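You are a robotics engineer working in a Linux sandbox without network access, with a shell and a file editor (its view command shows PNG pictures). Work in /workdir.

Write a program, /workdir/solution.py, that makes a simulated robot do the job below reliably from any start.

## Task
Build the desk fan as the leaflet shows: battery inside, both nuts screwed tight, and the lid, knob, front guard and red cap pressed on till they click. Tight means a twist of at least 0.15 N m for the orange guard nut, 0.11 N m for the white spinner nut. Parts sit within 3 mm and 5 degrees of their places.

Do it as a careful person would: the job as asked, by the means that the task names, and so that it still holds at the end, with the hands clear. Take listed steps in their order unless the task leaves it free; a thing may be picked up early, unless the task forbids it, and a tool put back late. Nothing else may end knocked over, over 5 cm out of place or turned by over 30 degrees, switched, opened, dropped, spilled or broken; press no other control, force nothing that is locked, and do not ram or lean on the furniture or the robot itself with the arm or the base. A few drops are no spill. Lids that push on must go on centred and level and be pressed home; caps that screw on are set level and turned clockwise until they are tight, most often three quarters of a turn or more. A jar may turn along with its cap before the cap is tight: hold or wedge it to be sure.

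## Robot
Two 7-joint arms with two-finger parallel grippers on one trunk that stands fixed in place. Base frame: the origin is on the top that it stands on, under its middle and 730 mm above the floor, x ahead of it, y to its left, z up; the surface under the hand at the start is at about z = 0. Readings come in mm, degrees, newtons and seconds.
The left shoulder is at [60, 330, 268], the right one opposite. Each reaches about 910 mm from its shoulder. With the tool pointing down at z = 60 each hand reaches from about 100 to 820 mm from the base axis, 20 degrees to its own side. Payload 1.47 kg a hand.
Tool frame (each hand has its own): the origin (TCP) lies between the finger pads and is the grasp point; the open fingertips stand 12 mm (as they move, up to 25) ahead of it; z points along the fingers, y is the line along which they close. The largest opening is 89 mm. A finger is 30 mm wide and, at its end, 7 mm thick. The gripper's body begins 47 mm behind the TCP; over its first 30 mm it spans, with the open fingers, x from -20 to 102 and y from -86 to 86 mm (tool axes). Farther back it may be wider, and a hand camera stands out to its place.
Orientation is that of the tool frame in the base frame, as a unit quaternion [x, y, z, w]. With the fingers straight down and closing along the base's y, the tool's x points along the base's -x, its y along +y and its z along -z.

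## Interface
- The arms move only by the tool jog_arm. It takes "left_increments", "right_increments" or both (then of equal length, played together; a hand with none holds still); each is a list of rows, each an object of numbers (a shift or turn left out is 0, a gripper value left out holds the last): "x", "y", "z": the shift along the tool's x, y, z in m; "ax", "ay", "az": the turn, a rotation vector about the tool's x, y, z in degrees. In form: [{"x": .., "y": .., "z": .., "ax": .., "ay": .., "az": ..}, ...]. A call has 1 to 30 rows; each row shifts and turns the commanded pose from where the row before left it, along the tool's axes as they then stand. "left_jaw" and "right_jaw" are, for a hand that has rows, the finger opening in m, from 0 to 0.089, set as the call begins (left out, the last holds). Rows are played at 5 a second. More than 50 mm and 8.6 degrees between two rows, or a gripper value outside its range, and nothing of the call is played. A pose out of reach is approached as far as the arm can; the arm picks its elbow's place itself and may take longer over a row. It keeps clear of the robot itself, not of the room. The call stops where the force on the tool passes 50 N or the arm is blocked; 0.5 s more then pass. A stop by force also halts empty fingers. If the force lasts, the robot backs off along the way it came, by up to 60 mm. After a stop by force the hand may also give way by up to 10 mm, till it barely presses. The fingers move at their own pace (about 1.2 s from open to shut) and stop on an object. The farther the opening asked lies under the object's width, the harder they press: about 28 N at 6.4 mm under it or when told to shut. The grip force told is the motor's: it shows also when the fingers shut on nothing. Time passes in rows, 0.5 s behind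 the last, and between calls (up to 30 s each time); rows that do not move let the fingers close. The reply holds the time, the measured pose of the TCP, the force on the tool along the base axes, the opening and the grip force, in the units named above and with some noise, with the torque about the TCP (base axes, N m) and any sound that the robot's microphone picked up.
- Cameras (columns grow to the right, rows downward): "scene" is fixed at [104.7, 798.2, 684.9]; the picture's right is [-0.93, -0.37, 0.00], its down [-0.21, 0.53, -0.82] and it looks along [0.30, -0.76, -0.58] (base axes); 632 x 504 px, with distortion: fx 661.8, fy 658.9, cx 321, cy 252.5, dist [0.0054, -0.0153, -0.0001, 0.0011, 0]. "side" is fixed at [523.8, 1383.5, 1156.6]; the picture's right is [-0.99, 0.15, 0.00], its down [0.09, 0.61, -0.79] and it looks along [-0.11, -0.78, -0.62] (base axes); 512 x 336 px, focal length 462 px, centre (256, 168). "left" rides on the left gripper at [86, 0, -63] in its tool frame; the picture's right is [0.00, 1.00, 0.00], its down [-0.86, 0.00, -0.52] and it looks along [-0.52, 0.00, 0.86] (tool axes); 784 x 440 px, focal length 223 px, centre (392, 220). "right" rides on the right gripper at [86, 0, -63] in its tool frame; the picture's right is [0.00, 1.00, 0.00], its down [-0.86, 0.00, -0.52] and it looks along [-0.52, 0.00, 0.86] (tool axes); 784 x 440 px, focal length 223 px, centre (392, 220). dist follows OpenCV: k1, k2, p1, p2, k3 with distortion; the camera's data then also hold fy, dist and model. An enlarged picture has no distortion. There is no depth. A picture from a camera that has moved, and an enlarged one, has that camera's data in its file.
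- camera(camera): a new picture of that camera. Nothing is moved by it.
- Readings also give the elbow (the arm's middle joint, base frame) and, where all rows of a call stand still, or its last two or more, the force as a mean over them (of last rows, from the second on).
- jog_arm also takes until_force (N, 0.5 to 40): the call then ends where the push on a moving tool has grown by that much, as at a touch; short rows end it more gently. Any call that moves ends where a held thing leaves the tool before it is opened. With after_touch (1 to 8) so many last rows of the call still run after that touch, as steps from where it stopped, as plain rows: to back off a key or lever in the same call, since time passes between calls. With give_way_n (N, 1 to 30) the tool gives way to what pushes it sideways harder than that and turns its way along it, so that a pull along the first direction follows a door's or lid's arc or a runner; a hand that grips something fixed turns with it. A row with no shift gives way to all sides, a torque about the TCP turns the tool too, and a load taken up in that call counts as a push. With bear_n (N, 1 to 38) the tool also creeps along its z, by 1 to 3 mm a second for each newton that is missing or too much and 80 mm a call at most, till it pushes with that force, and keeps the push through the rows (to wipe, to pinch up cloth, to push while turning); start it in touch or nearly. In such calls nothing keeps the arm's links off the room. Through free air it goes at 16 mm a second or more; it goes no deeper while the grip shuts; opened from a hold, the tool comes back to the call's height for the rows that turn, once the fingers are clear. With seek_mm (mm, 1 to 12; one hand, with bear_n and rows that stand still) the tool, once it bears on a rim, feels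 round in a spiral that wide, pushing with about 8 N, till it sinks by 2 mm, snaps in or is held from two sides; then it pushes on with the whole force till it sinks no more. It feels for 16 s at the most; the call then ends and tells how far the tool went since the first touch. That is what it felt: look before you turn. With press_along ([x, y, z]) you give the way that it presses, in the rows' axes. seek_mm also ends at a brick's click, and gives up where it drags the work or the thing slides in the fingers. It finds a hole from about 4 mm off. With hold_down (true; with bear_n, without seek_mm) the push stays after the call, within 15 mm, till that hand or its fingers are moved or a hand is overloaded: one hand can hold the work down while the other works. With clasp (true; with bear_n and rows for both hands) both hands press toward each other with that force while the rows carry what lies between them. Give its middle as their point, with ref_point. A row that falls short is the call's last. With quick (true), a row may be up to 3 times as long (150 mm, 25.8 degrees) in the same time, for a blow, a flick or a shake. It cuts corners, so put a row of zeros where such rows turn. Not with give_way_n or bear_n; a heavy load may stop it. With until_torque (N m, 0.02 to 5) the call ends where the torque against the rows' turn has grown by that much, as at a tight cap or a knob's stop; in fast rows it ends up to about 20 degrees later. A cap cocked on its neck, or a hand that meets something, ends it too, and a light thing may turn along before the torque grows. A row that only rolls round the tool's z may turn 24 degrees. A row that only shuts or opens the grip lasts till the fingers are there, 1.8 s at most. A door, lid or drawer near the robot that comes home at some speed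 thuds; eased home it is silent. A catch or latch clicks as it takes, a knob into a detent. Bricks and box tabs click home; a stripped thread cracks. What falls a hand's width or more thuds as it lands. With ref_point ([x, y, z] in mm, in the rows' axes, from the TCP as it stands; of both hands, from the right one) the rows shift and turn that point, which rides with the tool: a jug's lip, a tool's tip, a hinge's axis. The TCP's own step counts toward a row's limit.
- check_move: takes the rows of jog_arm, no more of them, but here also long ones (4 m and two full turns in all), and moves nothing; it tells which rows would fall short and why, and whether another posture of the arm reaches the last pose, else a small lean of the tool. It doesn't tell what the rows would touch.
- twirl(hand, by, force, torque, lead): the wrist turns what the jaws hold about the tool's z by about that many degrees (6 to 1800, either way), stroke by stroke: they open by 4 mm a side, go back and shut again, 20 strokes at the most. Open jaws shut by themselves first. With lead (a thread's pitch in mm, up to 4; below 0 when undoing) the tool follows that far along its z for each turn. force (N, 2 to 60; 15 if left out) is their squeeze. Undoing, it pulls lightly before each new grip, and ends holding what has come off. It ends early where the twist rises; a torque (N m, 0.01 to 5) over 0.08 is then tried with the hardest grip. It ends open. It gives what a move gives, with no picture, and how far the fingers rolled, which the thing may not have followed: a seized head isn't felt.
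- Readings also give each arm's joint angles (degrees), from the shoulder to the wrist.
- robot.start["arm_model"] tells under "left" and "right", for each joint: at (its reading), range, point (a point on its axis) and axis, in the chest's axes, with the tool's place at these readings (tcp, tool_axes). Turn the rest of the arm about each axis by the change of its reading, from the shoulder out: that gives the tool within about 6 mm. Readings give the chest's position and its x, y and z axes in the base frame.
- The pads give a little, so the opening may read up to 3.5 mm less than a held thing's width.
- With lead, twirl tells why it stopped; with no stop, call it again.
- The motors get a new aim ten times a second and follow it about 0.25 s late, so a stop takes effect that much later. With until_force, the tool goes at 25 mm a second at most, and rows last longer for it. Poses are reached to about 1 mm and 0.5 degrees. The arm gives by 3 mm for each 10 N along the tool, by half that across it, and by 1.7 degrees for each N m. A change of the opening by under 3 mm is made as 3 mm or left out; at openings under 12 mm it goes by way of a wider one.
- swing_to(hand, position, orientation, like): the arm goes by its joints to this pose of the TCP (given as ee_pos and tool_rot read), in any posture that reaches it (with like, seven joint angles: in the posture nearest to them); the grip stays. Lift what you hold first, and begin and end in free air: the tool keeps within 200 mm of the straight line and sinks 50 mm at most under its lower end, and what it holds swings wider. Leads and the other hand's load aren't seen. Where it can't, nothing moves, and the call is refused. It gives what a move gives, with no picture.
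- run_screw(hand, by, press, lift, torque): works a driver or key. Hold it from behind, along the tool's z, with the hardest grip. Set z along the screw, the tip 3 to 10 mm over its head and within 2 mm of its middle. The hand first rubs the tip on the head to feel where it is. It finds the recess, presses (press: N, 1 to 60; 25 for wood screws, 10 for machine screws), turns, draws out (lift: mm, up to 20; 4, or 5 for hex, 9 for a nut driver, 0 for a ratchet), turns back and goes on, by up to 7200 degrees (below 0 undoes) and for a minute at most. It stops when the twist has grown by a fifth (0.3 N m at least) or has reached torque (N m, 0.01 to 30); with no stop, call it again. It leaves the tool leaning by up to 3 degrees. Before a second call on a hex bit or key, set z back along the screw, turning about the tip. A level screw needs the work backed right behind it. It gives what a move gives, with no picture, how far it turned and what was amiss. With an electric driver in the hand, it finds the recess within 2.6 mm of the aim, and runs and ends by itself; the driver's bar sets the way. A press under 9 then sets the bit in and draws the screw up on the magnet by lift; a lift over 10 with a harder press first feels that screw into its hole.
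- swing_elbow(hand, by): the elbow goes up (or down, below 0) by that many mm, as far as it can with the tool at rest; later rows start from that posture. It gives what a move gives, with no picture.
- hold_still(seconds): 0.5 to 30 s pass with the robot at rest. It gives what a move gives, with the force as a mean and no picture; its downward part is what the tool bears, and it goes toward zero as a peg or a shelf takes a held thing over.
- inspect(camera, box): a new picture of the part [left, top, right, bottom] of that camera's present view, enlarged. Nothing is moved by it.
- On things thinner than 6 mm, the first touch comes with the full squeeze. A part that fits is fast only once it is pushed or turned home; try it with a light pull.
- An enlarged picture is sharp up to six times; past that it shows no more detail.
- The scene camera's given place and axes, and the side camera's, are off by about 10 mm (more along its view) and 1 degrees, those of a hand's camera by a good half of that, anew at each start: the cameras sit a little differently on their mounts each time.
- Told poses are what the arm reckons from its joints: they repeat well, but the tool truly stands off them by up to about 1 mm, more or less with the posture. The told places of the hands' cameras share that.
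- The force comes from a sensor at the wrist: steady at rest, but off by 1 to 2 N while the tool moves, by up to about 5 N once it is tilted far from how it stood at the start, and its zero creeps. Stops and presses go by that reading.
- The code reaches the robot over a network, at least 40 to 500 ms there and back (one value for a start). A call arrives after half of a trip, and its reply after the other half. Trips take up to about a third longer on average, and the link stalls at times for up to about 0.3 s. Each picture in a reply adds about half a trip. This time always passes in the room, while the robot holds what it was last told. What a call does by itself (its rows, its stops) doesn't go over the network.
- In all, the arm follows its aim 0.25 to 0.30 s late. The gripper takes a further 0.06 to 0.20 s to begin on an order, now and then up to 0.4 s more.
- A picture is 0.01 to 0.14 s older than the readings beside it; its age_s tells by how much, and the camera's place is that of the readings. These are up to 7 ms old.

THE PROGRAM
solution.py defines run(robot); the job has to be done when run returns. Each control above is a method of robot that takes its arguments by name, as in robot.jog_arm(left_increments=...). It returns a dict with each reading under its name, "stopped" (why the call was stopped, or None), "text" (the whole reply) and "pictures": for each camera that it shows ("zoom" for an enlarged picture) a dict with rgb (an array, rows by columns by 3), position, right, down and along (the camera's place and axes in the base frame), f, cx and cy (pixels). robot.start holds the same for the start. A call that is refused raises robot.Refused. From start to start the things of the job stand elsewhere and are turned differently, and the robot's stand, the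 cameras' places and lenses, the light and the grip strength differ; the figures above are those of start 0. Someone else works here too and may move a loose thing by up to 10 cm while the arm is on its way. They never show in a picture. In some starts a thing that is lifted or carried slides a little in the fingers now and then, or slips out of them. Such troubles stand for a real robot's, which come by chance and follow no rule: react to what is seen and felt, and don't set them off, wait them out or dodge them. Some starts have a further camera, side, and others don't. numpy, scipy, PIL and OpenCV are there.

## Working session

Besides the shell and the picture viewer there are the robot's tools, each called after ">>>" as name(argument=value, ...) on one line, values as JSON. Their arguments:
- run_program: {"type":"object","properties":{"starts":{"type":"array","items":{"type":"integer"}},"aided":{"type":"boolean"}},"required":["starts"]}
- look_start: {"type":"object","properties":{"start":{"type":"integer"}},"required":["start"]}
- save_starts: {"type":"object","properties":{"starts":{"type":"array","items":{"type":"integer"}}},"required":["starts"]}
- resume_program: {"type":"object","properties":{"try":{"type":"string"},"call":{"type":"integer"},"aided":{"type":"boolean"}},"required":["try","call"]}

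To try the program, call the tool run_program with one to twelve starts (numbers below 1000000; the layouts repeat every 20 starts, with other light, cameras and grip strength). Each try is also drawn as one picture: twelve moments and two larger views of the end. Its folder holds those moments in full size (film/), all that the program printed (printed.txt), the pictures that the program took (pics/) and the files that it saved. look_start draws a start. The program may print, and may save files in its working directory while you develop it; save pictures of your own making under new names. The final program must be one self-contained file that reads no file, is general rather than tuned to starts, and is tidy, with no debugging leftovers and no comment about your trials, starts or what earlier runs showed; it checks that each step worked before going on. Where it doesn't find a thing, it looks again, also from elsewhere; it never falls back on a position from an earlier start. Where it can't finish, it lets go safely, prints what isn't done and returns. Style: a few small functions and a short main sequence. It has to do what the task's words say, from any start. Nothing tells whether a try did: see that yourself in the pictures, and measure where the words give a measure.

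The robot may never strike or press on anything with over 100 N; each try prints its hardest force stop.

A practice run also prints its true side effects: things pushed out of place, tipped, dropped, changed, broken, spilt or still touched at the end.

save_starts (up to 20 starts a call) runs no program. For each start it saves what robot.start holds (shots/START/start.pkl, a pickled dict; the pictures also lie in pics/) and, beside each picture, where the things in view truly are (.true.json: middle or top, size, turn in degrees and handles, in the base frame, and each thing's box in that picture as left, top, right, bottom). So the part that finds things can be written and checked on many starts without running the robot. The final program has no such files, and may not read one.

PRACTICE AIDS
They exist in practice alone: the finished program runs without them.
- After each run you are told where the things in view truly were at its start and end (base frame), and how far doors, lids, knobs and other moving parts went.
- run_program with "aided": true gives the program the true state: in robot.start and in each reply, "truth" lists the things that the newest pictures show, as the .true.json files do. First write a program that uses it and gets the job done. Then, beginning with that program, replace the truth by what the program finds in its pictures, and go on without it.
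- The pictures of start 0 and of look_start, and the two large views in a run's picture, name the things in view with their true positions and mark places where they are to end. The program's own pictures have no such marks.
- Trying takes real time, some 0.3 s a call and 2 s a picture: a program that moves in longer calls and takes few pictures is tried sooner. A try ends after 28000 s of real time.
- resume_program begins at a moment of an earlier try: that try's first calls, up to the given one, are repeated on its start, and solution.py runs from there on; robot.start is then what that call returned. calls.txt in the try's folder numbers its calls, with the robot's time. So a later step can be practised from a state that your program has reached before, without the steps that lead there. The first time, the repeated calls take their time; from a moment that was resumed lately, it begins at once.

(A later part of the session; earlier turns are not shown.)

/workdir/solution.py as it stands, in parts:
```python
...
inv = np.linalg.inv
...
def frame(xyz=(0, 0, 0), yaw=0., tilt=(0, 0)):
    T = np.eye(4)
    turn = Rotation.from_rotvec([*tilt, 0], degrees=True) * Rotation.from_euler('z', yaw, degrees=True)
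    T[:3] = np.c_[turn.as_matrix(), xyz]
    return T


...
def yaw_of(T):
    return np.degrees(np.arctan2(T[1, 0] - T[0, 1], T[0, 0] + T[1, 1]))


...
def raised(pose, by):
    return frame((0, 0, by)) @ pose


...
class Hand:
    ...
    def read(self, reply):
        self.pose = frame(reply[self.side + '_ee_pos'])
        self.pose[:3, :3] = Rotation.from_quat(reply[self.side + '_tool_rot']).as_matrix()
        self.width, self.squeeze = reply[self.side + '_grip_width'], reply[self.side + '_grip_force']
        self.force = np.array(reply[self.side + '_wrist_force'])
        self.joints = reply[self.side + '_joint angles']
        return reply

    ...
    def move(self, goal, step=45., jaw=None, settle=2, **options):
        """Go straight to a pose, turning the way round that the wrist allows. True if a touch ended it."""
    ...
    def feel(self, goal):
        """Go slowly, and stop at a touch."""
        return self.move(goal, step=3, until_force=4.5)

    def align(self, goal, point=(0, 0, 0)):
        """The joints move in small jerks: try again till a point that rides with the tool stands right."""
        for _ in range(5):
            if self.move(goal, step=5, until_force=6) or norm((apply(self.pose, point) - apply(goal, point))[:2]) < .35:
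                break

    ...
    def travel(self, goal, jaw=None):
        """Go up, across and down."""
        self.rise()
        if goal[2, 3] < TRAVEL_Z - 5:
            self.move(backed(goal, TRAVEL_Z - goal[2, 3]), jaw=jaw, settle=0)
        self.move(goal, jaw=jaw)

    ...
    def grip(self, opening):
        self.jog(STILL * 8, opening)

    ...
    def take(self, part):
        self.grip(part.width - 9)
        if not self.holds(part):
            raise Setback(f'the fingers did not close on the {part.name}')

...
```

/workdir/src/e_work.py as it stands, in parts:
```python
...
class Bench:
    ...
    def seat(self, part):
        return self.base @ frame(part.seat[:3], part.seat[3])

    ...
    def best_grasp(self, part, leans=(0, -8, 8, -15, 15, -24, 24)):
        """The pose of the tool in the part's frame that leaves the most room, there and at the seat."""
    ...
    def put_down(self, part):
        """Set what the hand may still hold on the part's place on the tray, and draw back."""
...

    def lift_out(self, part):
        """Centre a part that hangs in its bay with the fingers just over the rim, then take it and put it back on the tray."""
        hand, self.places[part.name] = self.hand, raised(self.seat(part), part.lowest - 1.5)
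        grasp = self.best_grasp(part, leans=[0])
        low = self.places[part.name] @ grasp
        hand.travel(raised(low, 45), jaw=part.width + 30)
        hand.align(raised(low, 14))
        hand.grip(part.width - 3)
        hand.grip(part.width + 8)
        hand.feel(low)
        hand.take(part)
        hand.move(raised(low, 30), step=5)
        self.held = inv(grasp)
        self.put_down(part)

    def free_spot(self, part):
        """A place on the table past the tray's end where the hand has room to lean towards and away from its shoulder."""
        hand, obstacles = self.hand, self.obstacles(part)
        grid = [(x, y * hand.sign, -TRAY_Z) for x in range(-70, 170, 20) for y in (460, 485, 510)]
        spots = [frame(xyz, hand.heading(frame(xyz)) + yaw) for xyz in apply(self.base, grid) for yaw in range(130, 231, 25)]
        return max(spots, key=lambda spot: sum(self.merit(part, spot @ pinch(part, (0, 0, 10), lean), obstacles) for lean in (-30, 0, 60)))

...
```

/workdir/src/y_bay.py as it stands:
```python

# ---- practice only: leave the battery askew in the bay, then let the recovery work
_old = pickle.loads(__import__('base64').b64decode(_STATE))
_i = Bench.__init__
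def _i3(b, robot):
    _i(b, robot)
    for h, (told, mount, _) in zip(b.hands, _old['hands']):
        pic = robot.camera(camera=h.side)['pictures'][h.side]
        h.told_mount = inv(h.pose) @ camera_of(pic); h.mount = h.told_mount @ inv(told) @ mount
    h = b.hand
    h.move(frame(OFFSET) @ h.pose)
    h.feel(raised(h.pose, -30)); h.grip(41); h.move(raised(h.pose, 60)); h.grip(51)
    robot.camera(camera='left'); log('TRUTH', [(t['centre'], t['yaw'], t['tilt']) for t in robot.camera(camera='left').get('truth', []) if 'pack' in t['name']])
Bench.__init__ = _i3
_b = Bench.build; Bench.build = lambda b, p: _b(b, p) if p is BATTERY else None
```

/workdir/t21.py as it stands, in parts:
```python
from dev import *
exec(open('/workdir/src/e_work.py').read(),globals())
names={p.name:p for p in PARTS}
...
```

```bash
cd /workdir && cat src/a_geom.py src/c_vision.py; cat build.sh; ls runs | tail -12; cat runs/050*/log.txt | tail -40
```

```text
"""Build the desk fan.

Each hand first learns from the fan's base how its camera sits. The parts are found by their colour and plan, and located by
fitting their edges to enlarged pictures. In the leaflet's order each part is then picked up, measured in the fingers, lowered
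onto its seat by feel, and pressed till it clicks or screwed tight. A step that fails its check is taken up again from a new look.
"""
from contextlib import suppress
from dataclasses import dataclass, replace

import cv2
import numpy as np
from scipy.optimize import least_squares
from scipy.spatial.transform import Rotation

TRAY_Z = 4.
inv = np.linalg.inv
norm = np.linalg.norm


# ---------------------------------------------------------------- geometry

def frame(xyz=(0, 0, 0), yaw=0., tilt=(0, 0)):
    T = np.eye(4)
    turn = Rotation.from_rotvec([*tilt, 0], degrees=True) * Rotation.from_euler('z', yaw, degrees=True)
    T[:3] = np.c_[turn.as_matrix(), xyz]
    return T


def apply(T, points):
    return np.asarray(points, float) @ T[:3, :3].T + T[:3, 3]


def yaw_of(T):
    return np.degrees(np.arctan2(T[1, 0] - T[0, 1], T[0, 0] + T[1, 1]))


def tilt_of(T):
    return np.degrees(np.arctan2(norm(T[:2, 2]), T[2, 2]))


def upright(T):
    return frame(T[:3, 3], yaw_of(T))


def wrap(angle, period=360.):
    return (angle + period / 2) % period - period / 2


# An edge is a row of samples: place, tangent, the normals of the two faces that meet there, and a vector as long as its rounding.
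# It shows where just one of them faces the camera: as the outline of a 'top' or an 'underside', as a mark seen from 'above'
# or 'below', or as the 'foot' of a wall.

def edge(xy, along, z, kind, rounding):
    along, up = np.c_[along, np.zeros(len(xy))], np.tile([0., 0., 1.], (len(xy), 1))
    out = np.cross(along, up)
    face, side = {'top': (up, out), 'underside': (-up, out), 'above': (up, 0), 'below': (-up, 0), 'foot': (out - .15 * up, 0)}[kind]
    place = np.c_[xy, z * up[:, 2]] - rounding * (out + face)
    return np.stack(np.broadcast_arrays(place, along, face, side, rounding * out), 1)


def ring(r, z, kind='above', rounding=0., at=(0, 0), n=60):
    a = np.arange(n) * 2 * np.pi / n
    return edge(at + r * np.c_[np.cos(a), np.sin(a)], np.c_[-np.sin(a), np.cos(a)], z, kind, rounding)


def rect(x, y, z, kind='above', rounding=0., at=(0, 0), n=20, trim=.12):
    corners, counts = np.array([[-x, -y], [x, -y], [x, y], [-x, y]]) / 2 + at, np.resize(n, 4)
    runs = np.repeat(np.roll(corners, -1, 0) - corners, counts, 0)
    shares = np.concatenate([np.linspace(trim, 1 - trim, count) for count in counts])[:, None]
    return edge(np.repeat(corners, counts, 0) + shares * runs, runs / norm(runs, axis=1, keepdims=True), z, kind, rounding)


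def block(x, y, z, rounding, **sampling):
    return [rect(x, y, z, 'top', rounding, **sampling), rect(x, y, 0, 'underside', rounding, **sampling)]


def flanks(r, low, high):
    """The two straight outlines of a cylinder: its axis, rounded by its radius."""
    return np.array([[(0, 0, z), (0, 0, way), (0, 0, 0), (0, 0, 0), (r, 0, 0)] for z in np.arange(low, high, .5) for way in (1, -1)])


def cover(shape, z, radii):
    """Samples all over a plan."""
    samples = np.concatenate([ring(r, z, n=120) for r in radii])
    return samples[shape(*samples[:, 0, :2].T)]


def disc(r):
    return lambda x, y: np.hypot(x, y) < r


def band(inner, outer):
    return lambda x, y: abs(np.hypot(x, y) - (inner + outer) / 2) < (outer - inner) / 2


def slab(length, width, at=(0, 0)):
    return lambda x, y: (abs(x - at[0]) < length / 2) & (abs(y - at[1]) < width / 2)


def vanes(x, y):
    r, a = np.hypot(x, y), np.radians(wrap(np.degrees(np.arctan2(y, x)), 120))
    return (r < 14) | (r * abs(np.sin(a)) < np.interp(r * np.cos(a), [12, 45, 62, 71, 72], [7, 22, 20, 9, -1]))


# ---------------------------------------------------------------- seeing

HUES = {'red': (2, 11, .5), 'orange': (21, 7, .5), 'yellow': (47, 8, .6), 'green': (127, 45, .33), 'blue': (216, 14, .35)}


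class View:
    """A picture together with the pose of the camera that took it."""

    def __init__(self, picture, camera):
        self.camera, self.f = camera, picture['f']
        self.centre = np.array([picture['cx'], picture['cy']]) - .5
        self.rgb = cv2.GaussianBlur(picture['rgb'].astype(np.float32), (0, 0), 1.)
        self.size = np.array(self.rgb.shape[1::-1])
        self.hidden = np.zeros(self.rgb.shape[:2], np.uint8)

    def project(self, points, nudge=np.eye(4)):
        """Pixels of the points, and how many pixels a millimetre spans there."""
        q = apply(inv(self.camera @ nudge), points)
        scale = self.f / np.maximum(q[..., 2], 1)
        return q[..., :2] * scale[..., None] + self.centre, scale

    def hide(self, points):
        """Edges are not looked for where a thing with these corners stands."""
        cv2.fillConvexPoly(self.hidden, cv2.convexHull(np.clip(self.project(points)[0], -9999, 9999).astype(np.int32)), 1)

    def sample(self, uv):
        return cv2.remap(self.rgb, uv.astype(np.float32), None, cv2.INTER_LINEAR)


def hsv(rgb):
    return cv2.split(cv2.cvtColor(rgb / 255, cv2.COLOR_RGB2HSV))


def tint(rgb, colour):
    """The saturation of those pixels that have a colour's hue."""
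    (hue, saturation, value), (middle, spread, _) = hsv(rgb), HUES[colour]
    return saturation * (abs(wrap(hue - middle)) < spread) * (value > .1)


def colour_map(rgb, colour):
    """How well each pixel fits a colour, from 0 to 1; 'pale' is any grey brighter than the tray."""
    if colour in HUES:
        return (tint(rgb, colour) > HUES[colour][2]).astype(np.float32)
    _, saturation, value = hsv(rgb)
    grey = (saturation < .3) & (value > .06)
    tray = np.percentile(value[grey], 15) if grey.any() else 1
    return (grey * np.clip((value / tray - 1.4) / .6, 0, 1)).astype(np.float32)


def edge_map(rgb):
    shade = np.log(rgb.mean(2) + 10)
    return np.minimum(np.hypot(cv2.Sobel(shade, -1, 1, 0), cv2.Sobel(shade, -1, 0, 1)) / .6, 1)


def spot(view, part, middle, half, z=TRAY_Z, outline=False, count=3):
    """Rough poses of a part that stands at height z, found in a top view by its colour or its outline; the best first."""
    step, margin = (3., 30.) if part.radius > 100 else (2., 12.)
    k = int((part.radius + margin) / step)
    xs, ys = (m + np.arange(-int(h / step) - k, int(h / step) + k + 1) * step for m, h in zip(middle, np.broadcast_to(half, 2)))
    x, y = np.meshgrid(xs, ys)
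    top = view.sample(view.project(np.dstack([x, y, x * 0 + z + part.level]))[0])
    seen = edge_map(top) if outline else colour_map(top, part.colour)
    grid = np.dstack([*np.meshgrid(*[np.arange(-k, k + 1) * step] * 2), np.zeros((2 * k + 1,) * 2)])
    yaws, scores = np.arange(0, part.period or 1, 4), []
    for yaw in yaws:
        inside = part.shape(*apply(frame(yaw=-yaw), grid).transpose(2, 0, 1)[:2])
        if outline:
            inside = cv2.morphologyEx(inside.astype(np.uint8), cv2.MORPH_GRADIENT, np.ones((3, 3))) > 0
        away = cv2.distanceTransform((~inside).astype(np.uint8), cv2.DIST_L2, 3) * step
        around = (away > 2) & (away < margin)
        scores.append(cv2.filter2D(seen, -1, inside / inside.sum() - around / around.sum())[k:-k, k:-k])
    best, turn, x, y = np.max(scores, 0), np.argmax(scores, 0), x[k:-k, k:-k], y[k:-k, k:-k]
    found = []
    while len(found) < count and best.max() > .35:
        i = np.unravel_index(best.argmax(), best.shape)
        found.append(frame([x[i], y[i], z], yaws[turn[i]]))
        best[np.hypot(x - x[i], y - y[i]) < part.radius] = 0
    return found


def trace(view, part, pose, reach, nudge):
    """Search across each visible edge sample for the picture's edge: samples, pixels, normals, found."""
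    points, tangents, faces, sides, rounding = np.concatenate(part.edges).transpose(1, 0, 2)
    to_camera = (inv(pose) @ view.camera @ nudge)[:3, 3] - points
    tangents = np.where((np.cross(tangents, to_camera) * sides).sum(1, keepdims=True) < 0, -tangents, tangents)
    bulge = np.cross(tangents, to_camera)
    points = points + bulge * (norm(rounding, axis=1) / norm(bulge, axis=1))[:, None]
    uv, scale = view.project(apply(pose, points), nudge)
    shown = ((to_camera * faces).sum(1) >= 0) != ((to_camera * sides).sum(1) > 0)
    shown &= (abs(uv - view.size / 2) < view.size / 2 - 5).all(1)
    shown[shown] = view.hidden[tuple(uv[shown].astype(int).T[::-1])] == 0
    points, uv = points[shown], uv[shown]
    if len(points) < 8:
        return points[:0], uv[:0], uv[:0], np.zeros(0, bool)
    along = view.project(apply(pose, points + .1 * tangents[shown]), nudge)[0] - uv
    along /= norm(along, axis=1, keepdims=True)
    across = along[:, ::-1] * [1, -1]
    span = np.clip(reach * np.median(scale[shown]), 2.5, 100)
    s = np.arange(-np.ceil(span) - 4, np.ceil(span) + 4.1, .5)
    profile = sum(view.sample((uv + k * along)[:, None] + s[:, None] * across[:, None]) for k in (-3, -1.5, 0, 1.5, 3)) / 5
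    slope, s = norm(profile[:, 8:-6] - profile[:, 6:-8], axis=2), s[8:-8]
    before, here, after = slope[:, :-2], slope[:, 1:-1], slope[:, 2:]
    merit = (here >= before) * (here >= after) * (here > 2.5) * np.sqrt(here) * np.exp(-(s / span) ** 2)
    if part.colour in HUES:
        own = tint(profile, part.colour)
        fading, outline = own[:, 16:] - own[:, :-16], np.c_[sides, rounding][shown].any(1, keepdims=True)
        merit *= np.where(outline, np.maximum(fading - .05, 0), .25 + abs(fading))
    at = np.arange(len(uv)), merit.argmax(1)
    offset = s[at[1]] + .25 * (before - after)[at] / np.minimum((before + after - 2 * here)[at], -1e-6)
    return points, uv + offset[:, None] * across, across, merit[at] > 0


def fit(views, part, pose, slack, reach=4., axes=None, camera_slack=(0,) * 6):
    """Adjust a pose, and if asked the camera's mount, till the part's edges lie on those in the pictures.

    The slacks tell how far x, y, z (mm) and the turns about them (degrees) may be off, in the part's or the given axes.
    Returns the pose, the share of the edges that matched, and the mount's correction.
    """
    slack = np.r_[slack[:5], part.period and slack[5], camera_slack].astype(float)
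    free, change, axes = slack > 0, np.zeros(12), pose if axes is None else axes
    within = inv(axes) @ pose

    def poses(x):
        change[free] = x
        return axes @ frame(change[:3], change[5], change[3:5]) @ within, frame(change[6:9], change[11], change[9:11])

    def misses(x):
        moved, nudge = poses(x)
        out = []
        for view, (points, target, across, found) in zip(views, traces):
            uv, scale = view.project(apply(moved, points[found]), nudge)
            out.append(((uv - target[found]) * across[found]).sum(1) / scale)
        return np.concatenate(out)

    def residuals(x):
        miss = misses(x) / max(span / 4, .2)
        return np.r_[np.sign(miss) * np.sqrt(np.log1p(miss ** 2)), x / slack[free] / 2]

    x = change[free]
    for span in np.geomspace(reach, .7, 3 + int(np.sqrt(3 * reach))):
        moved, nudge = poses(x)
        traces = [trace(view, part, moved, span, nudge) for view in views]
        x = least_squares(residuals, x, max_nfev=8).x
    matched = (abs(misses(x)) < .5).sum() / max(sum(len(t[0]) for t in traces), 30)
    return poses(x)[0], matched, poses(x)[1]
#!/bin/bash
# build.sh main [nodebug | state.pkl]
cd /workdir/src
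cat a_geom.py b_parts.py c_vision.py d_hand.py $1 > ../solution.py
if [ "$2" != nodebug ]; then cat z_debug.py >> ../solution.py; fi
if [ -f "/workdir/$2" ]; then echo "_STATE = '$(base64 -w0 /workdir/$2)'" >> ../solution.py; fi
python3 -m py_compile ../solution.py; wc -l ../solution.py
043_start119
043_start120
043_start121
043_start122
043_start131
044_start115
045_start93
046_start98
047_start115
048_start115
049_start115
050_start115
[207   349s] jog_a l {'until_force': 4.5} -> [230.4, 22.4, 61.5] y89.8 t0.4 j [-4, 153, -28] el [77, 301, 564] w 36.8 22.5 F [-0.3, -0.2, 0.8] M [0.08, -0.01, 0.0] stopped in row 11 (left hand): TOUCH 
[208   351s] jog_a l {'left_jaw': 0.041} -> [230.6, 22.3, 61.7] y89.8 t0.2 j [-4, 153, -29] el [77, 301, 564] w 41.6 0.7 F [0.5, -0.2, 1.4] M [0.03, -0.04, -0.01]  
[209   353s] jog_a l  -> [230.3, 22.1, 121.9] y89.8 t0.3 j [-13, 150, -29] el [54, 345, 565] w 41.2 0.0 F [0.0, 0.0, 0.3] M [0.0, -0.01, -0.01]  
[210   356s] jog_a l {'left_jaw': 0.051} -> [230.3, 22.1, 121.8] y89.8 t0.3 j [-13, 150, -29] el [54, 345, 565] w 51.2 0.0 F [-0.1, -0.3, 0.3] M [0.04, -0.03, -0.01]  
[212   356s] TRUTH [([227.0, 23.0, 30.0], -90.0, 25)]
[212   356s] CHECKPOINT 212
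[212   356s] ===== battery
[213   357s] swing l {'hand': 'left', 'by': 250} -> [230.3, 22.1, 121.8] y89.8 t0.3 j [-13, 150, -29] el [54, 345, 565] w 51.2 0.0 F [0.0, 0.0, 0.5] M [0.0, -0.01, -0.01]  ['left hand out of reach, approached as far as the arm can: row 1']
[214   358s] jog_a l  -> [230.1, 22.4, 146.4] y89.8 t0.3 j [-16, 148, -29] el [46, 359, 564] w 51.2 0.0 F [-0.2, -0.1, 0.4] M [0.03, -0.05, -0.01]  
[215   360s] jog_a l {'left_jaw': 0.0512} -> [230.1, 22.5, 166.0] y89.8 t0.3 j [-18, 146, -29] el [41, 368, 563] w 51.2 0.1 F [0.2, -0.4, 0.3] M [0.07, 0.02, -0.01]  
[216   360s]    fit battery  [391.   136.35   4.  ] yaw 0.0 tilt [0. 0.] q 0.00 moved [-0.  0.  0.] T [227.0, 23.0, 30.0] -90.0 25
[216   360s]    posture battery 0 [391.   136.35   4.  ] yaw 0.0 tilt [0. 0.] q 0.00
[216   360s]    posture battery 1 [391.   136.35   4.  ] yaw 0.0 tilt [0. 0.] q 0.00
[216   360s]    fit battery 2 [391.   136.35   4.  ] yaw 0.0 tilt [0. 0.] q 0.00 moved [-0.  0.  0.] T [227.0, 23.0, 30.0] -90.0 25
[217   364s] jog_a l  -> [230.1, 23.5, 271.2] y89.8 t0.3 j [-25, 134, -29] el [24, 396, 556] w 51.2 0.1 F [0.1, 0.0, 0.4] M [0.0, 0.0, -0.01]  
[218   367s] jog_a l  -> [283.8, -0.8, 288.3] y0.2 t0.3 j [-16, 123, -120] el [65, 364, 564] w 51.2 0.0 F [-0.2, -0.1, 0.4] M [0.02, -0.03, -0.01]  
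[220   367s]    fit battery  [225.43  23.27  23.88] yaw 90.0 tilt [0. 0.] q 1.00 moved [-2.08 -0.56 19.88] T [227.0, 23.0, 30.0] -90.0 25
[222   371s] jog_a l  -> [283.6, 58.7, 288.4] y0.2 t0.3 j [-26, 131, -121] el [50, 416, 553] w 51.2 0.0 F [-0.2, -0.2, 0.4] M [0.05, -0.03, -0.01]  
[224   372s] jog_a l  -> [283.3, -1.4, 288.2] y0.2 t0.3 j [-16, 123, -120] el [66, 365, 564] w 51.2 0.1 F [0.1, 0.1, 0.6] M [-0.01, 0.02, -0.01]  
[224   372s]    confirm battery  [225.46  23.32  23.88] yaw 89.9 tilt [0. 0.] q 1.00 moved [0.03 0.05 0.  ] T [227.0, 23.0, 30.0] -90.0 25
[224   372s] FOUND battery 0 [225.46  23.32  23.88] yaw 89.9 tilt [0. 0.]
[225   372s]    fit blade  [245.19 170.66   4.  ] yaw -3.9 tilt [0. 0.] q 0.95 moved [-2.67 -0.43  0.  ] T [240.0, 161.0, 15.0] -120.0 0
[225   372s] FOUND blade 0 [245.19 170.66   4.  ] yaw -3.9 tilt [0. 0.]
[226   372s]    sight base  [282.68   0.25   4.  ] yaw -0.0 tilt [0. 0.] q 0.82 moved [-0.82  0.42  0.  ] T [283.0, 0.0, 85.0] -90.0 0
[226   372s] seat [ 4.37  1.14 10.38] 0.0
[226   372s] grasp [221.09  22.18  50.67] yaw 90.0 tilt [0. 0.] room 0.5
[227   379s] jog_a l {'left_jaw': 0.067} -> [221.2, 23.2, 269.4] y89.7 t0.0 j [-25, 134, -28] el [25, 400, 555] w 67.2 0.1 F [0.1, 0.2, 0.5] M [-0.02, 0.01, -0.01]  
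[228   381s] jog_a l {'left_jaw': 0.067} -> [221.4, 21.3, 95.9] y90.2 t0.3 j [-10, 152, -28] el [60, 329, 566] w 67.2 0.0 F [-0.3, -0.1, 0.7] M [0.02, -0.05, -0.01]  
[229   384s] jog_a l {'until_force': 6} -> [221.7, 22.6, 63.9] y89.8 t0.1 j [-5, 154, -28] el [73, 305, 564] w 67.2 0.0 F [0.0, -0.1, 0.5] M [0.03, -0.01, -0.01]  
[230   385s] jog_a l {'until_force': 6} -> [221.0, 21.2, 65.2] y89.8 t0.1 j [-5, 154, -28] el [72, 305, 564] w 67.2 0.0 F [0.0, 0.2, 0.4] M [-0.03, -0.01, -0.01]  
[231   387s] jog_a l {'until_force': 6} -> [220.8, 22.1, 64.8] y89.8 t0.4 j [-5, 153, -28] el [73, 304, 564] w 67.2 0.1 F [0.1, 0.0, 0.3] M [0.01, 0.0, -0.01]  
[232   390s] jog_a l {'left_jaw': 0.034} -> [220.8, 22.1, 64.8] y89.8 t0.4 j [-5, 153, -28] el [73, 304, 564] w 34.4 0.0 F [-0.2, 0.1, 0.4] M [-0.01, -0.03, -0.01]  
[233   392s] jog_a l {'left_jaw': 0.045} -> [220.8, 22.1, 64.8] y89.8 t0.4 j [-5, 153, -28] el [73, 304, 564] w 45.2 0.1 F [0.0, -0.1, 0.5] M [0.02, -0.01, -0.01]  
[234   394s] jog_a l {'until_force': 4.5} -> [221.3, 22.4, 53.4] y90.3 t0.0 j [-3, 154, -27] el [78, 296, 563] w 45.2 0.0 F [0.0, 0.1, 1.4] M [-0.01, -0.01, 0.0] stopped in row 7 (left hand): TOUCH 
[235   396s] jog_a l {'left_jaw': 0.028} -> [224.6, 20.8, 58.0] y90.2 t0.5 j [-3, 154, -29] el [77, 298, 564] w 29.6 14.8 F [4.7, 2.4, 10.4] M [0.13, 0.0, -0.15]  
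[235   396s] setback the fingers did not close on the battery
[235   396s] seat [0. 0. 5.] 0.0
[236   398s] jog_a l  -> [221.8, 22.9, 101.5] y90.2 t0.4 j [-11, 152, -28] el [56, 334, 566] w 27.6 0.0 F [-0.1, 0.2, 0.7] M [-0.03, -0.03, -0.01] stopped in row 2 (left hand): the held thing left the tool 
[236   398s] setback stopped in row 2 (left hand): the held thing left the tool; the commanded pose is now the measured one
[236   398s] END real 64
```

```bash
cd /workdir && ls runs/050*/ runs/050*/film runs/050*/pics | head -60; cat src/z_debug.py
```

```text
runs/050_start115/:
c216_battery.jpg
c220_battery.jpg
c224_battery.jpg
c225_blade.jpg
c226_base.jpg
calls.txt
cams.pkl
film
film.png
log.txt
notes.pkl
pics
printed.txt
solution.py
state_212.pkl

runs/050_start115/film:
00_340s.png
01_340s.png
02_358s.png
03_358s.png
04_358s.png
05_358s.png
06_379s.png
07_379s.png
08_379s.png
09_379s.png
10_398s.png
11_398s.png

runs/050_start115/pics:
240_left.json
240_left.png
241_right.json
241_right.png
247_left.json
247_left.png
248_left.json
248_left.png
253_zoom.json
253_zoom.png
256_zoom.json
256_zoom.png
257_zoom.json
257_zoom.png
258_zoom.json
258_zoom.png
260_zoom.json
260_zoom.png
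262_zoom.json
262_zoom.png
263_zoom.json
263_zoom.png


# ================================================================ DEBUG (not in the final build)
import pickle, time as _time
np.set_printoptions(precision=2, suppress=True, linewidth=220)
_LOG = open('log.txt', 'w')
_N = {'call': 0, 'pic': 0, 'clock': 0}
def log(*a):
    print(f"[{_N['call']:3d} {_N['clock']:5.0f}s]", *a, file=_LOG, flush=True)
def ps(T):
    r = Rotation.from_matrix((T @ inv(frame(yaw=yaw_of(T))))[:3, :3]).as_rotvec(degrees=True)
    return f"{T[:3, 3]} yaw {yaw_of(T):.1f} tilt {r[:2]}"
class _Robot:
    def __init__(s, r): s._r = r; s.start = r.start; s.Refused = r.Refused
    def __getattr__(s, name):
        f = getattr(s._r, name)
        def call(**k):
            _N['call'] += 1
            try: rep = f(**k)
            except s._r.Refused as e:
                log('REFUSED', name, e); raise
            if 'clock' in rep:
                _N['clock'] = rep['clock']
                side = k.get('hand') or ('left' if 'left_increments' in k else 'right')
                std = ('clock', 'left_', 'right_', 'chest', 'left joints', 'right joints')
                extra = [l for l in rep['text'].split('\n') if not l.startswith(std) and l != rep['stopped']]
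                opts = {a: (round(b, 4) if isinstance(b, float) else b) for a, b in k.items() if 'increments' not in a}
                T = np.eye(4); T[:3, :3] = Rotation.from_quat(rep[side + '_tool_rot']).as_matrix()
                log(name[:5], side[0], opts or '', '->', rep[side + '_ee_pos'], f"y{yaw_of(T @ FINGERS_DOWN):.1f} t{tilt_of(T @ FINGERS_DOWN):.1f} j {[round(rep[side + '_joint angles'][i]) for i in (1, 3, 6)]} el {[round(e) for e in rep[side + '_elbow']]}", 'w', rep[side + '_grip_width'], rep[side + '_grip_force'],
                    'F', rep[side + '_wrist_force'], 'M', rep[side + '_torque'], (rep['stopped'] or '').replace('the force on the tool changed by as much as was asked', 'TOUCH').split('; the commanded')[0], extra or '')
            if rep.get('truth'): _N['truth'] = rep['truth']
            return rep
        return call
_NOTES = []
def note(v, part, guess, pose, q, kind, **more):
    im = np.ascontiguousarray(v.rgb[:, :, ::-1].astype(np.uint8))
    pts, target, across, found = trace(v, part, pose, .7, np.eye(4))
    if len(pts):
        uv, sc = v.project(apply(pose, pts))
        ok = found & (abs(((uv - target) * across).sum(1) / sc) < .5)
        for (u, w), o in zip(uv, ok): cv2.circle(im, (int(u * 8), int(w * 8)), 12, (0, 255, 0) if o else (255, 0, 255), -1, cv2.LINE_AA, 3)
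    name = part.name
    cv2.imwrite(f"c{_N['call']:03d}_{name.replace(' ', '')}.jpg", im, [cv2.IMWRITE_JPEG_QUALITY, 80])
    key = {'red cap': 'red centre', 'base': 'fan base', 'battery': 'battery pack', 'lid': 'battery lid'}.get(name, name)
    tr = [(t['centre'], t['yaw'], t['tilt']) for t in _N.get('truth', []) if key in t['name']]
    log("  ", kind, name, len(part.quarters) or '', ps(pose), f'q {q:.2f}', 'moved', pose[:3, 3] - guess[:3, 3], *(['T', *tr[0]] if tr else []))
    _NOTES.append(dict(call=_N['call'], kind=kind, part=name, quarters=len(part.quarters), sunk=part.name == 'battery' and len(part.edges) == 1, shut=part is SHUT_BASE, guess=guess, pose=pose, q=q, truth=tr[0] if tr else None, **more))
    pickle.dump(_NOTES, open('notes.pkl', 'wb'))
def _after(owner, name):
    def deco(hook):
        old = owner[name] if isinstance(owner, dict) else getattr(owner, name)
        def new(*a, **k):
            r = old(*a, **k); hook(r, *a, **k); return r
        owner.__setitem__(name, new) if isinstance(owner, dict) else setattr(owner, name, new)
    return deco
_CAMS = {}
@_after(Hand, 'look')
def _(v, self, *a, **k):
    _CAMS[_N['call']] = (self.side, v.camera, self.pose.copy(), self.width)
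    pickle.dump(_CAMS, open('cams.pkl', 'wb'))
@_after(globals(), 'explain')
def _(r, v, part, guess, holder=None): note(v[-1], part, guess, r[0], r[1], 'confirm' if len(v) > 1 else 'fit' if holder is None else 'held')
@_after(globals(), 'best_fit')
def _(r, v, part, guesses, slack, reach=4.):
    if slack is FLAT: note(v, part, guesses[0], r[0], r[1], 'sight')
    if slack is LEVEL: log('   posture', part.name, len(part.quarters), ps(r[0]), f'q {r[1]:.2f}')
@_after(globals(), 'fit')
def _(r, views, part, *a, **k):
    if len(views) > 2: log('calibrated', part.name, ps(r[0]), f'q {r[1]:.2f}')
@_after(Bench, 'seated')
def _(r, b, part, above): log('seat', (b.places[part.name] - b.seat(part))[:3, 3], round(tilt_of(b.places[part.name]), 1))
@_after(Bench, 'best_grasp')
def _(g, b, part, **k): log('grasp', ps(b.places[part.name] @ g @ FINGERS_DOWN), 'room', round(min(clearances(b.places[part.name] @ g, part.width + 14, b.obstacles(part))), 1))
@_after(Bench, 'find')
def _(r, b, part): log('FOUND', part.name, len(r.quarters), ps(b.places[part.name]))
@_after(Bench, 'stand_up')
def _(r, b, part): log('RIGHTED', part.name, len(part.quarters))
def _setback(self, why): log('setback', why); _N['why'] = why
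Setback.__init__ = _setback
_STATE = None
def checkpoint(b, recovering=False):
    st = dict(base=b.base, places=b.places, homes=b.homes, fitted=[p.name for p in b.fitted], active=b.hands.index(b.hand), held=b.held, recovering=recovering,
              hands=[(h.told_mount, h.mount, {k: (v if k != 'rgb' else v.shape) for k, v in h.lens.items() if k in ('rgb', 'f', 'cx', 'cy')}) for h in b.hands], call=_N['call'])
    pickle.dump(st, open(f"state_{_N['call']}.pkl", 'wb'))
    log('CHECKPOINT', _N['call'])
_init, _survey, _build, _recover = Bench.__init__, Bench.survey, Bench.build, Bench.recover
def _init2(b, robot):
    if not _STATE: return _init(b, robot)
    import base64
    st = pickle.loads(base64.b64decode(_STATE))
    b.hands = []
    rep = robot._r.hold_still(seconds=.5); _N['call'] = st['call'] + 1
    for side, (told, mount, lens) in zip(('left', 'right'), st['hands']):
        h = Hand.__new__(Hand); h.robot, h.side, h.sign, h.clicks = robot, side, 1 if side == 'left' else -1, 0
        h.shoulder = SHOULDER * (1, h.sign); h.read(rep); h.told_mount, h.mount, h.lens = told, mount, dict(lens, rgb=np.zeros(lens['rgb'], np.uint8)); b.hands.append(h)
    b.blocked = []
    b.base, b.hand, b.held = st['base'], b.hands[st['active']], st.get('held')
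    b.places, b.homes, _N['recovering'] = st['places'], st['homes'], st.get('recovering')
    b.fitted = [p for p in PARTS if p.name in st.get('fitted', [])]
def _build2(b, part):
    if part in b.fitted: return
    checkpoint(b); log('=====', part.name)
    if _N.pop('recovering', None):
        with suppress(Setback): _recover(b, part)
    _build(b, part)
def _recover2(b, part):
    log('SETBACK', _N.pop('why', 'no click')); checkpoint(b, True); _recover(b, part)
Bench.__init__, Bench.survey, Bench.build, Bench.recover = _init2, lambda b: _STATE or _survey(b), _build2, _recover2
_run = run
def run(robot):
    t = _time.time()
    try: _run(_Robot(robot))
    finally: log('END real', round(_time.time() - t))
```

View /workdir/runs/050_start115/c220_battery.jpg

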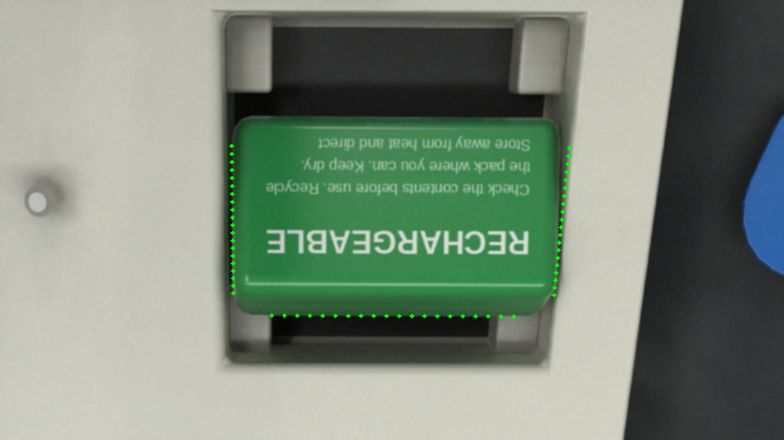

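View /workdir/runs/050_start115/c226_base.jpg

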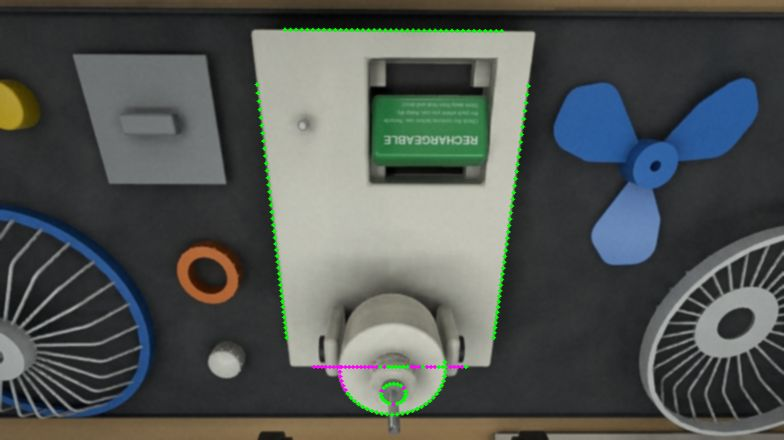

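```bash
cd /workdir && for r in 047 048 049; do echo == $r; tail -n 22 runs/${r}_start115/log.txt | cut -c1-230; done; cat runs/050_start115/printed.txt | tail -30
```

```text
== 047
[341   575s] jog_a l {'left_jaw': 0.026} -> [223.2, 29.2, 114.8] y89.6 t4.3 j [-16, 156, -34] el [40, 356, 564] w 26.0 0.1 F [0.2, 0.4, 0.9] M [-0.04, 0.01, -0.02]  ['stops so far: 2, the hardest at 53 N']
[342   575s]    fit lid  [223.04  23.28  35.47] yaw 89.4 tilt [0. 0.] q 1.00 moved [-0.01  0.54  0.  ] T [223.0, 24.0, 44.0] -90.0 0
[342   575s] seat [-0.14 -0.07  1.97] 0.0
[343   578s] jog_a l {'left_jaw': 0.0} -> [223.2, 29.2, 114.6] y89.6 t4.3 j [-16, 156, -34] el [40, 356, 564] w 0.0 21.4 F [0.1, 0.3, 0.9] M [-0.03, 0.01, -0.02]  ['stops so far: 2, the hardest at 53 N']
[344   580s] jog_a l  -> [223.6, 23.3, 103.4] y120.2 t0.5 j [-12, 152, -1] el [48, 331, 565] w 0.0 21.6 F [-0.1, 0.6, 0.8] M [-0.08, -0.02, 0.0]  ['stops so far: 2, the hardest at 53 N']
[345   583s] jog_a l {'until_force': 6} -> [222.8, 23.6, 86.3] y120.3 t0.4 j [-9, 153, 1] el [56, 319, 565] w 0.0 21.8 F [0.1, 0.7, 0.8] M [-0.09, 0.01, -0.01]  ['stops so far: 2, the hardest at 53 N']
[346   584s] jog_a l {'until_force': 6} -> [223.0, 23.7, 87.4] y119.6 t0.2 j [-9, 153, -1] el [56, 319, 565] w 0.0 21.8 F [-0.1, 0.3, 0.7] M [-0.04, -0.03, -0.01]  ['stops so far: 2, the hardest at 53 N']
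[347   586s] jog_a l {'until_force': 6} -> [222.8, 22.3, 86.2] y119.9 t0.1 j [-9, 153, 0] el [57, 318, 565] w 0.0 21.8 F [-0.2, 0.2, 1.2] M [-0.03, -0.03, -0.01]  ['stops so far: 2, the hardest at 53 N']
[348   587s] jog_a l {'until_force': 6} -> [223.0, 23.5, 87.3] y119.9 t0.1 j [-9, 153, 0] el [56, 320, 565] w 0.0 21.5 F [-0.3, 0.6, 0.6] M [-0.07, -0.05, -0.01]  ['stops so far: 2, the hardest at 53 N']
[349   589s] jog_a l {'until_force': 4.5} -> [223.1, 23.3, 77.6] y119.9 t0.2 j [-7, 153, 0] el [61, 312, 565] w 0.0 21.9 F [-0.1, 0.2, 1.5] M [-0.07, -0.02, -0.01] stopped in row 6 (left hand): TOUCH ['stops so far: 2, the hardest
[350   591s] jog_a l  -> [223.3, 23.1, 77.6] y120.4 t0.1 j [-7, 153, 1] el [61, 312, 565] w 0.0 21.9 F [-0.3, 0.6, 3.5] M [-0.05, -0.03, -0.01]  ['stops so far: 2, the hardest at 53 N']
[351   592s] jog_a l  -> [223.4, 22.9, 77.5] y120.4 t0.1 j [-7, 153, 1] el [62, 312, 565] w 0.0 22.1 F [-1.6, 1.0, 7.8] M [-0.02, 0.0, -0.01]  ['stops so far: 2, the hardest at 53 N']
[352   594s] jog_a l  -> [223.4, 22.8, 77.4] y120.4 t0.1 j [-7, 153, 1] el [62, 312, 565] w 0.0 22.4 F [-2.0, 2.1, 10.3] M [-0.03, 0.05, -0.01]  ['stops so far: 2, the hardest at 53 N']
[353   596s] jog_a l  -> [223.5, 22.6, 77.3] y120.4 t0.1 j [-7, 153, 1] el [62, 312, 565] w 0.0 22.6 F [-3.3, 4.2, 15.5] M [0.04, 0.07, -0.01]  ['stops so far: 2, the hardest at 53 N']
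[354   597s] jog_a l  -> [223.6, 22.5, 77.3] y120.4 t0.1 j [-7, 153, 1] el [62, 312, 565] w 0.0 21.5 F [-3.6, 5.1, 18.0] M [0.12, 0.11, -0.02]  ['stops so far: 2, the hardest at 53 N']
[355   599s] jog_a l  -> [223.7, 22.3, 77.1] y120.3 t0.1 j [-7, 153, 1] el [62, 311, 565] w 0.0 21.0 F [-4.5, 7.2, 23.0] M [0.18, 0.15, -0.05]  ['stops so far: 2, the hardest at 53 N']
[356   600s] jog_a l  -> [223.2, 22.6, 76.2] y120.3 t0.1 j [-7, 153, 1] el [62, 311, 565] w 0.0 21.7 F [-6.0, 9.0, 24.6] M [0.14, 0.15, -0.04]  ['heard: snap', 'stops so far: 2, the hardest at 53 N']
[357   602s] jog_a l  -> [223.0, 23.6, 77.4] y120.4 t0.1 j [-7, 153, 1] el [61, 313, 565] w 0.0 21.6 F [-0.1, 0.5, 0.6] M [-0.06, -0.03, 0.0]  ['stops so far: 2, the hardest at 53 N']
[358   604s] jog_a l {'left_jaw': 0.026} -> [223.3, 23.2, 108.6] y119.9 t0.5 j [-12, 152, -1] el [44, 334, 565] w 26.0 0.0 F [-0.1, 0.3, 0.5] M [-0.03, -0.03, -0.02]  ['stops so far: 2, the hardest at 53 N']
[359   605s] jog_a l  -> [223.2, 24.1, 270.2] y119.9 t0.4 j [-26, 135, -2] el [1, 389, 554] w 26.0 0.1 F [0.1, 0.3, 0.5] M [-0.03, 0.02, -0.01]  ['stops so far: 2, the hardest at 53 N']
[360   610s] jog_a l  -> [321.1, 419.5, 290.1] y-90.2 t0.1 j [-41, 141, 77] el [-93, 316, 523] w 26.0 0.1 F [-0.3, 0.2, 1.1] M [-0.02, -0.05, -0.02]  ['stops so far: 2, the hardest at 53 N']
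[360   610s] END real 376
== 048
[351   558s] jog_a l {'left_jaw': 0.051} -> [221.9, 15.0, 98.0] y89.8 t7.9 j [-4, 144, -24] el [68, 300, 564] w 50.4 0.1 F [-0.1, 0.3, 0.8] M [-0.04, -0.02, -0.02]  
[352   558s]    fit battery  [222.23  23.13  21.59] yaw 90.1 tilt [0. 0.] q 1.00 moved [-3.44  1.51  0.  ] T [222.0, 22.0, 29.0] -90.0 21
[353   560s] jog_a l  -> [222.3, -8.6, 268.3] y89.8 t7.9 j [-14, 123, -25] el [41, 340, 565] w 50.4 0.1 F [-0.5, 0.5, 0.6] M [-0.05, -0.07, -0.02]  
[355   562s] jog_a l  -> [222.9, 51.0, 267.7] y89.8 t8.0 j [-24, 133, -30] el [10, 384, 556] w 50.4 0.0 F [0.1, 0.1, 0.6] M [-0.02, 0.0, -0.01]  
[357   564s] jog_a l  -> [222.1, -9.1, 267.5] y89.8 t7.9 j [-14, 123, -26] el [40, 339, 565] w 50.4 0.0 F [0.1, 0.2, 0.7] M [-0.03, 0.01, -0.01]  
[357   564s]    confirm battery  [222.34  18.18  29.15] yaw 90.0 tilt [0. 0.] q 0.99 moved [ 0.11 -4.95  7.56] T [222.0, 22.0, 29.0] -90.0 21
[357   564s] FOUND battery 0 [222.34  18.18  29.15] yaw 90.0 tilt [0. 0.]
[358   564s]    fit blade  [246.54 169.93   4.  ] yaw -3.0 tilt [0. 0.] q 0.95 moved [-0.22  0.03  0.  ] T [240.0, 161.0, 15.0] -120.0 0
[358   564s] FOUND blade 0 [246.54 169.93   4.  ] yaw -3.0 tilt [0. 0.]
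[359   564s]    sight base  [283.97  -0.37   4.  ] yaw -0.0 tilt [0. 0.] q 0.84 moved [-0.25  0.05  0.  ] T [283.0, 0.0, 85.0] -90.0 0
[359   564s] seat [-0.04 -3.38 15.65] 0.0
[359   564s] grasp [222.34  14.82  61.68] yaw 90.0 tilt [ 8.   -0.01] room 6.8
[359   564s] grasp [222.34  14.82  61.68] yaw 90.0 tilt [ 8.   -0.01] room 6.8
[360   568s] jog_a l {'left_jaw': 0.051} -> [223.4, -13.6, 268.8] y89.8 t7.9 j [-13, 122, -25] el [43, 335, 565] w 50.4 0.1 F [-0.3, 0.5, 0.8] M [-0.07, -0.05, -0.02]  
[361   570s] jog_a l {'left_jaw': 0.051} -> [222.4, 8.7, 106.1] y89.8 t7.9 j [-5, 143, -23] el [67, 301, 564] w 50.4 0.0 F [-0.5, 0.3, 1.1] M [-0.05, -0.07, -0.02]  
[362   570s]    fit battery  [222.24  24.18  20.54] yaw 90.0 tilt [0. 0.] q 0.90 moved [-0.1   6.   -8.61] T [222.0, 22.0, 29.0] -90.0 21
[362   570s] setback the battery has moved
[363   572s] jog_a l  -> [221.8, 4.2, 131.2] y89.8 t7.8 j [-7, 140, -24] el [59, 311, 565] w 50.4 0.1 F [-0.1, 0.1, 1.3] M [-0.04, -0.01, -0.02]  
[364   574s] jog_a l {'left_jaw': 0.051} -> [222.2, 2.0, 150.4] y89.8 t7.9 j [-9, 139, -24] el [54, 318, 565] w 50.4 0.1 F [-0.1, 0.3, 0.7] M [-0.05, -0.01, -0.01]  
[365   575s] jog_a l  -> [221.4, -14.9, 269.0] y89.8 t8.0 j [-13, 122, -25] el [40, 335, 565] w 50.4 0.1 F [0.1, 0.1, 1.2] M [-0.02, 0.02, -0.01]  
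[366   581s] jog_a l  -> [318.1, 420.6, 290.8] y-89.9 t0.2 j [-41, 141, 76] el [-93, 310, 522] w 50.4 0.1 F [-0.3, -0.1, 0.8] M [0.03, -0.06, -0.01]  
[366   581s] END real 250
== 049
[502   858s] jog_a l  -> [223.0, 17.6, 68.4] y150.1 t0.3 j [-5, 153, 30] el [61, 299, 564] w 0.0 22.9 F [-0.8, 1.1, 3.3] M [-0.05, -0.04, 0.0]  ['stops so far: 5, the hardest at 53 N']
[503   860s] jog_a l  -> [223.0, 17.5, 68.2] y150.1 t0.5 j [-5, 153, 30] el [61, 299, 564] w 0.0 22.9 F [-2.4, 3.8, 8.7] M [-0.04, -0.08, 0.04]  ['stops so far: 5, the hardest at 53 N']
[504   861s] jog_a l  -> [223.0, 17.5, 68.2] y150.1 t0.6 j [-5, 153, 30] el [61, 298, 564] w 0.0 22.7 F [-3.0, 4.7, 11.3] M [-0.01, -0.09, 0.04]  ['stops so far: 5, the hardest at 53 N']
[505   863s] jog_a l  -> [223.0, 17.4, 68.1] y150.1 t0.6 j [-5, 153, 30] el [61, 298, 564] w 0.0 22.5 F [-3.8, 5.8, 14.0] M [0.01, -0.11, 0.06]  ['stops so far: 5, the hardest at 53 N']
[506   864s] jog_a l  -> [223.0, 17.2, 68.0] y150.2 t0.7 j [-5, 152, 31] el [62, 298, 564] w 0.0 22.9 F [-6.0, 7.8, 19.7] M [0.08, -0.2, 0.09]  ['stops so far: 5, the hardest at 53 N']
[507   866s] jog_a l  -> [223.1, 17.2, 68.0] y150.2 t0.7 j [-5, 153, 30] el [62, 298, 564] w 0.0 23.1 F [-5.8, 7.2, 20.9] M [0.03, -0.17, 0.09]  ['stops so far: 5, the hardest at 53 N']
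[508   868s] jog_a l  -> [223.3, 17.0, 67.8] y150.2 t0.8 j [-5, 153, 31] el [62, 298, 564] w 0.0 22.8 F [-7.4, 9.2, 26.7] M [0.1, -0.24, 0.08]  ['stops so far: 5, the hardest at 53 N']
[509   869s] jog_a l  -> [223.3, 17.0, 67.7] y150.2 t0.9 j [-5, 153, 31] el [62, 298, 564] w 0.0 22.3 F [-8.2, 10.2, 29.4] M [0.12, -0.28, 0.08]  ['stops so far: 5, the hardest at 53 N']
[510   871s] jog_a l  -> [223.4, 16.8, 67.6] y150.2 t1.0 j [-5, 153, 31] el [62, 298, 564] w 0.0 23.0 F [-9.7, 12.5, 34.6] M [0.16, -0.33, 0.1]  ['stops so far: 5, the hardest at 53 N']
[511   872s] jog_a l  -> [223.4, 16.7, 67.5] y150.3 t1.2 j [-5, 153, 31] el [62, 298, 564] w 0.0 22.9 F [-10.4, 13.7, 37.8] M [0.17, -0.35, 0.12]  ['stops so far: 5, the hardest at 53 N']
[512   874s] jog_a l  -> [223.5, 16.6, 67.5] y150.3 t1.2 j [-5, 153, 32] el [62, 298, 564] w 0.0 22.6 F [-11.0, 14.5, 40.3] M [0.22, -0.35, 0.13]  ['stops so far: 5, the hardest at 53 N']
[513   875s] jog_a l  -> [223.4, 16.1, 68.7] y150.3 t1.5 j [-5, 153, 32] el [61, 298, 564] w 0.0 0.1 F [-1.9, 0.9, 4.6] M [-0.04, -0.02, -0.02] stopped in row 4 (left hand): the force on the tool passed its limit at 52 N (the read
[514   877s] jog_a l {'left_jaw': 0.051} -> [223.9, 18.2, 91.0] y150.2 t0.3 j [-10, 152, 27] el [44, 311, 565] w 51.2 0.1 F [0.2, 0.3, 0.5] M [-0.03, 0.03, -0.01]  ['stops so far: 6, the hardest at 53 N']
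[515   877s]    fit battery  [229.39  21.37  18.52] yaw 95.6 tilt [ -4.59 -15.94] q 1.00 moved [ 6.06  3.54 -0.54] T [226.0, 18.0, 29.0] -90.0 22
[516   879s] jog_a l  -> [224.3, 18.8, 270.3] y150.2 t0.2 j [-27, 133, 23] el [-22, 366, 552] w 51.2 0.0 F [0.0, 0.4, 0.7] M [-0.04, 0.0, -0.01]  ['stops so far: 6, the hardest at 53 N']
[518   881s] jog_a l  -> [224.6, 78.4, 270.1] y150.2 t0.3 j [-37, 141, 17] el [-58, 397, 533] w 51.2 0.0 F [0.1, 0.3, 0.7] M [-0.02, 0.02, -0.01]  ['stops so far: 6, the hardest at 53 N']
[520   883s] jog_a l  -> [224.2, 18.6, 270.0] y150.2 t0.3 j [-27, 133, 23] el [-23, 365, 552] w 51.2 0.0 F [0.1, 0.8, 0.6] M [-0.1, 0.01, -0.01]  ['stops so far: 6, the hardest at 53 N']
[520   883s]    confirm battery  [227.41  18.73  18.52] yaw 90.8 tilt [0. 0.] q 1.00 moved [-1.98 -2.64  0.  ] T [226.0, 18.0, 29.0] -90.0 22
[520   883s] FOUND battery 0 [227.41  18.73  18.52] yaw 90.8 tilt [0. 0.]
[520   883s] seat [3.6  0.08 5.02] 0.0
[521   888s] jog_a l  -> [322.2, 419.9, 290.9] y-90.2 t0.2 j [-40, 141, 73] el [-87, 297, 525] w 51.2 0.1 F [0.0, 0.2, 0.6] M [-0.02, -0.01, 0.0]  ['stops so far: 6, the hardest at 53 N']
[521   888s] END real 764
```

```bash
cd /workdir && python3 - <<'E'
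s=open('src/e_work.py').read()
a=s.index('    def lift_out(self, part):'); b=s.index('    def free_spot(self, part):')
s=s[:a]+'''    def lift_out(self, part):
        """Centre a part that hangs askew in its bay with the fingertips, then take it lower down and put it back on the tray."""
        hand, grasp = self.hand, self.best_grasp(part, leans=[0])
        low = frame(self.seat(part)[:3, 3] + (0, 0, 3), yaw_of(self.places[part.name])) @ grasp
        hand.travel(raised(low, 45), jaw=part.width + 30)
        hand.align(raised(low, 15))
        hand.grip(part.width - 3)
        hand.grip(part.width + part.slack)
        hand.feel(low)
        hand.take(part)
        hand.move(raised(low, 30), step=5)
        self.held = inv(grasp)
        self.put_down(part)

'''+s[b:]
open('src/e_work.py','w').write(s)
E
./build.sh e_work.py state115.pkl && cat src/y_bay.py >> solution.py && echo 'OFFSET=(8,0,0)' >> solution.py
```

```text
1106 ../solution.py
```

>>> resume_program(try="043_start115", call=202, aided=true)

```text
start 115: the program ran to its end; ended at 660 s after 187 calls; force stops 0; side effects: none; picture: runs/051_start115/film.png
truly, at the start (base frame, mm): desk fan base middle [284.0, 0.0, 85.0], turned -90.0 degrees; green battery pack middle [389.0, 135.0, 14.0], turned 0.0 degrees; white rear guard middle [368.0, 282.0, 24.0], turned -90.0 degrees; blue fan blade middle [240.0, 161.0, 15.0], turned -120.0 degrees; grey battery lid middle [224.0, -152.0, 14.0], turned -90.0 degrees; yellow speed knob middle [214.0, -240.0, 13.0], turned -90.0 degrees; orange guard nut middle [324.0, -135.0, 11.0], turned -90.0 degrees; white spinner nut middle [399.0, -135.0, 15.0], turned -90.0 degrees; blue rimmed front guard middle [366.0, -282.0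, 33.0], turned -90.0 degrees; red centre cap middle [214.0, -310.0, 13.0], turned -90.0 degrees; black parts tray middle [314.0, 0.0, 4.0], turned -90.0 degrees; fan leaflet middle [581.0, 310.0, 133.0], turned -90.0 degrees
truly, at the end (base frame, mm): desk fan base middle [283.0, 0.0, 85.0], turned -90.0 degrees; green battery pack middle [221.0, 21.0, 29.0], turned -90.0 degrees; white rear guard middle [368.0, 282.0, 24.0], turned -90.0 degrees; blue fan blade middle [240.0, 161.0, 15.0], turned -120.0 degrees; grey battery lid middle [224.0, -152.0, 14.0], turned -90.0 degrees; yellow speed knob middle [214.0, -240.0, 13.0], turned -90.0 degrees; orange guard nut middle [324.0, -135.0, 11.0], turned -90.0 degrees; white spinner nut middle [399.0, -135.0, 15.0], turned -90.0 degrees; blue rimmed front guard middle [366.0, -282.0, 33.0], turned -90.0 degrees; red centre cap middle [214.0, -310.0, 13.0], turned -90.0 degrees; fan leaflet middle [581.0, 310.0, 133.0], turned -90.0 degrees
Not done: battery, lid, knob, rear guard, guard nut, blade, spinner nut, front guard, red cap, because the battery could not be fitted.
```

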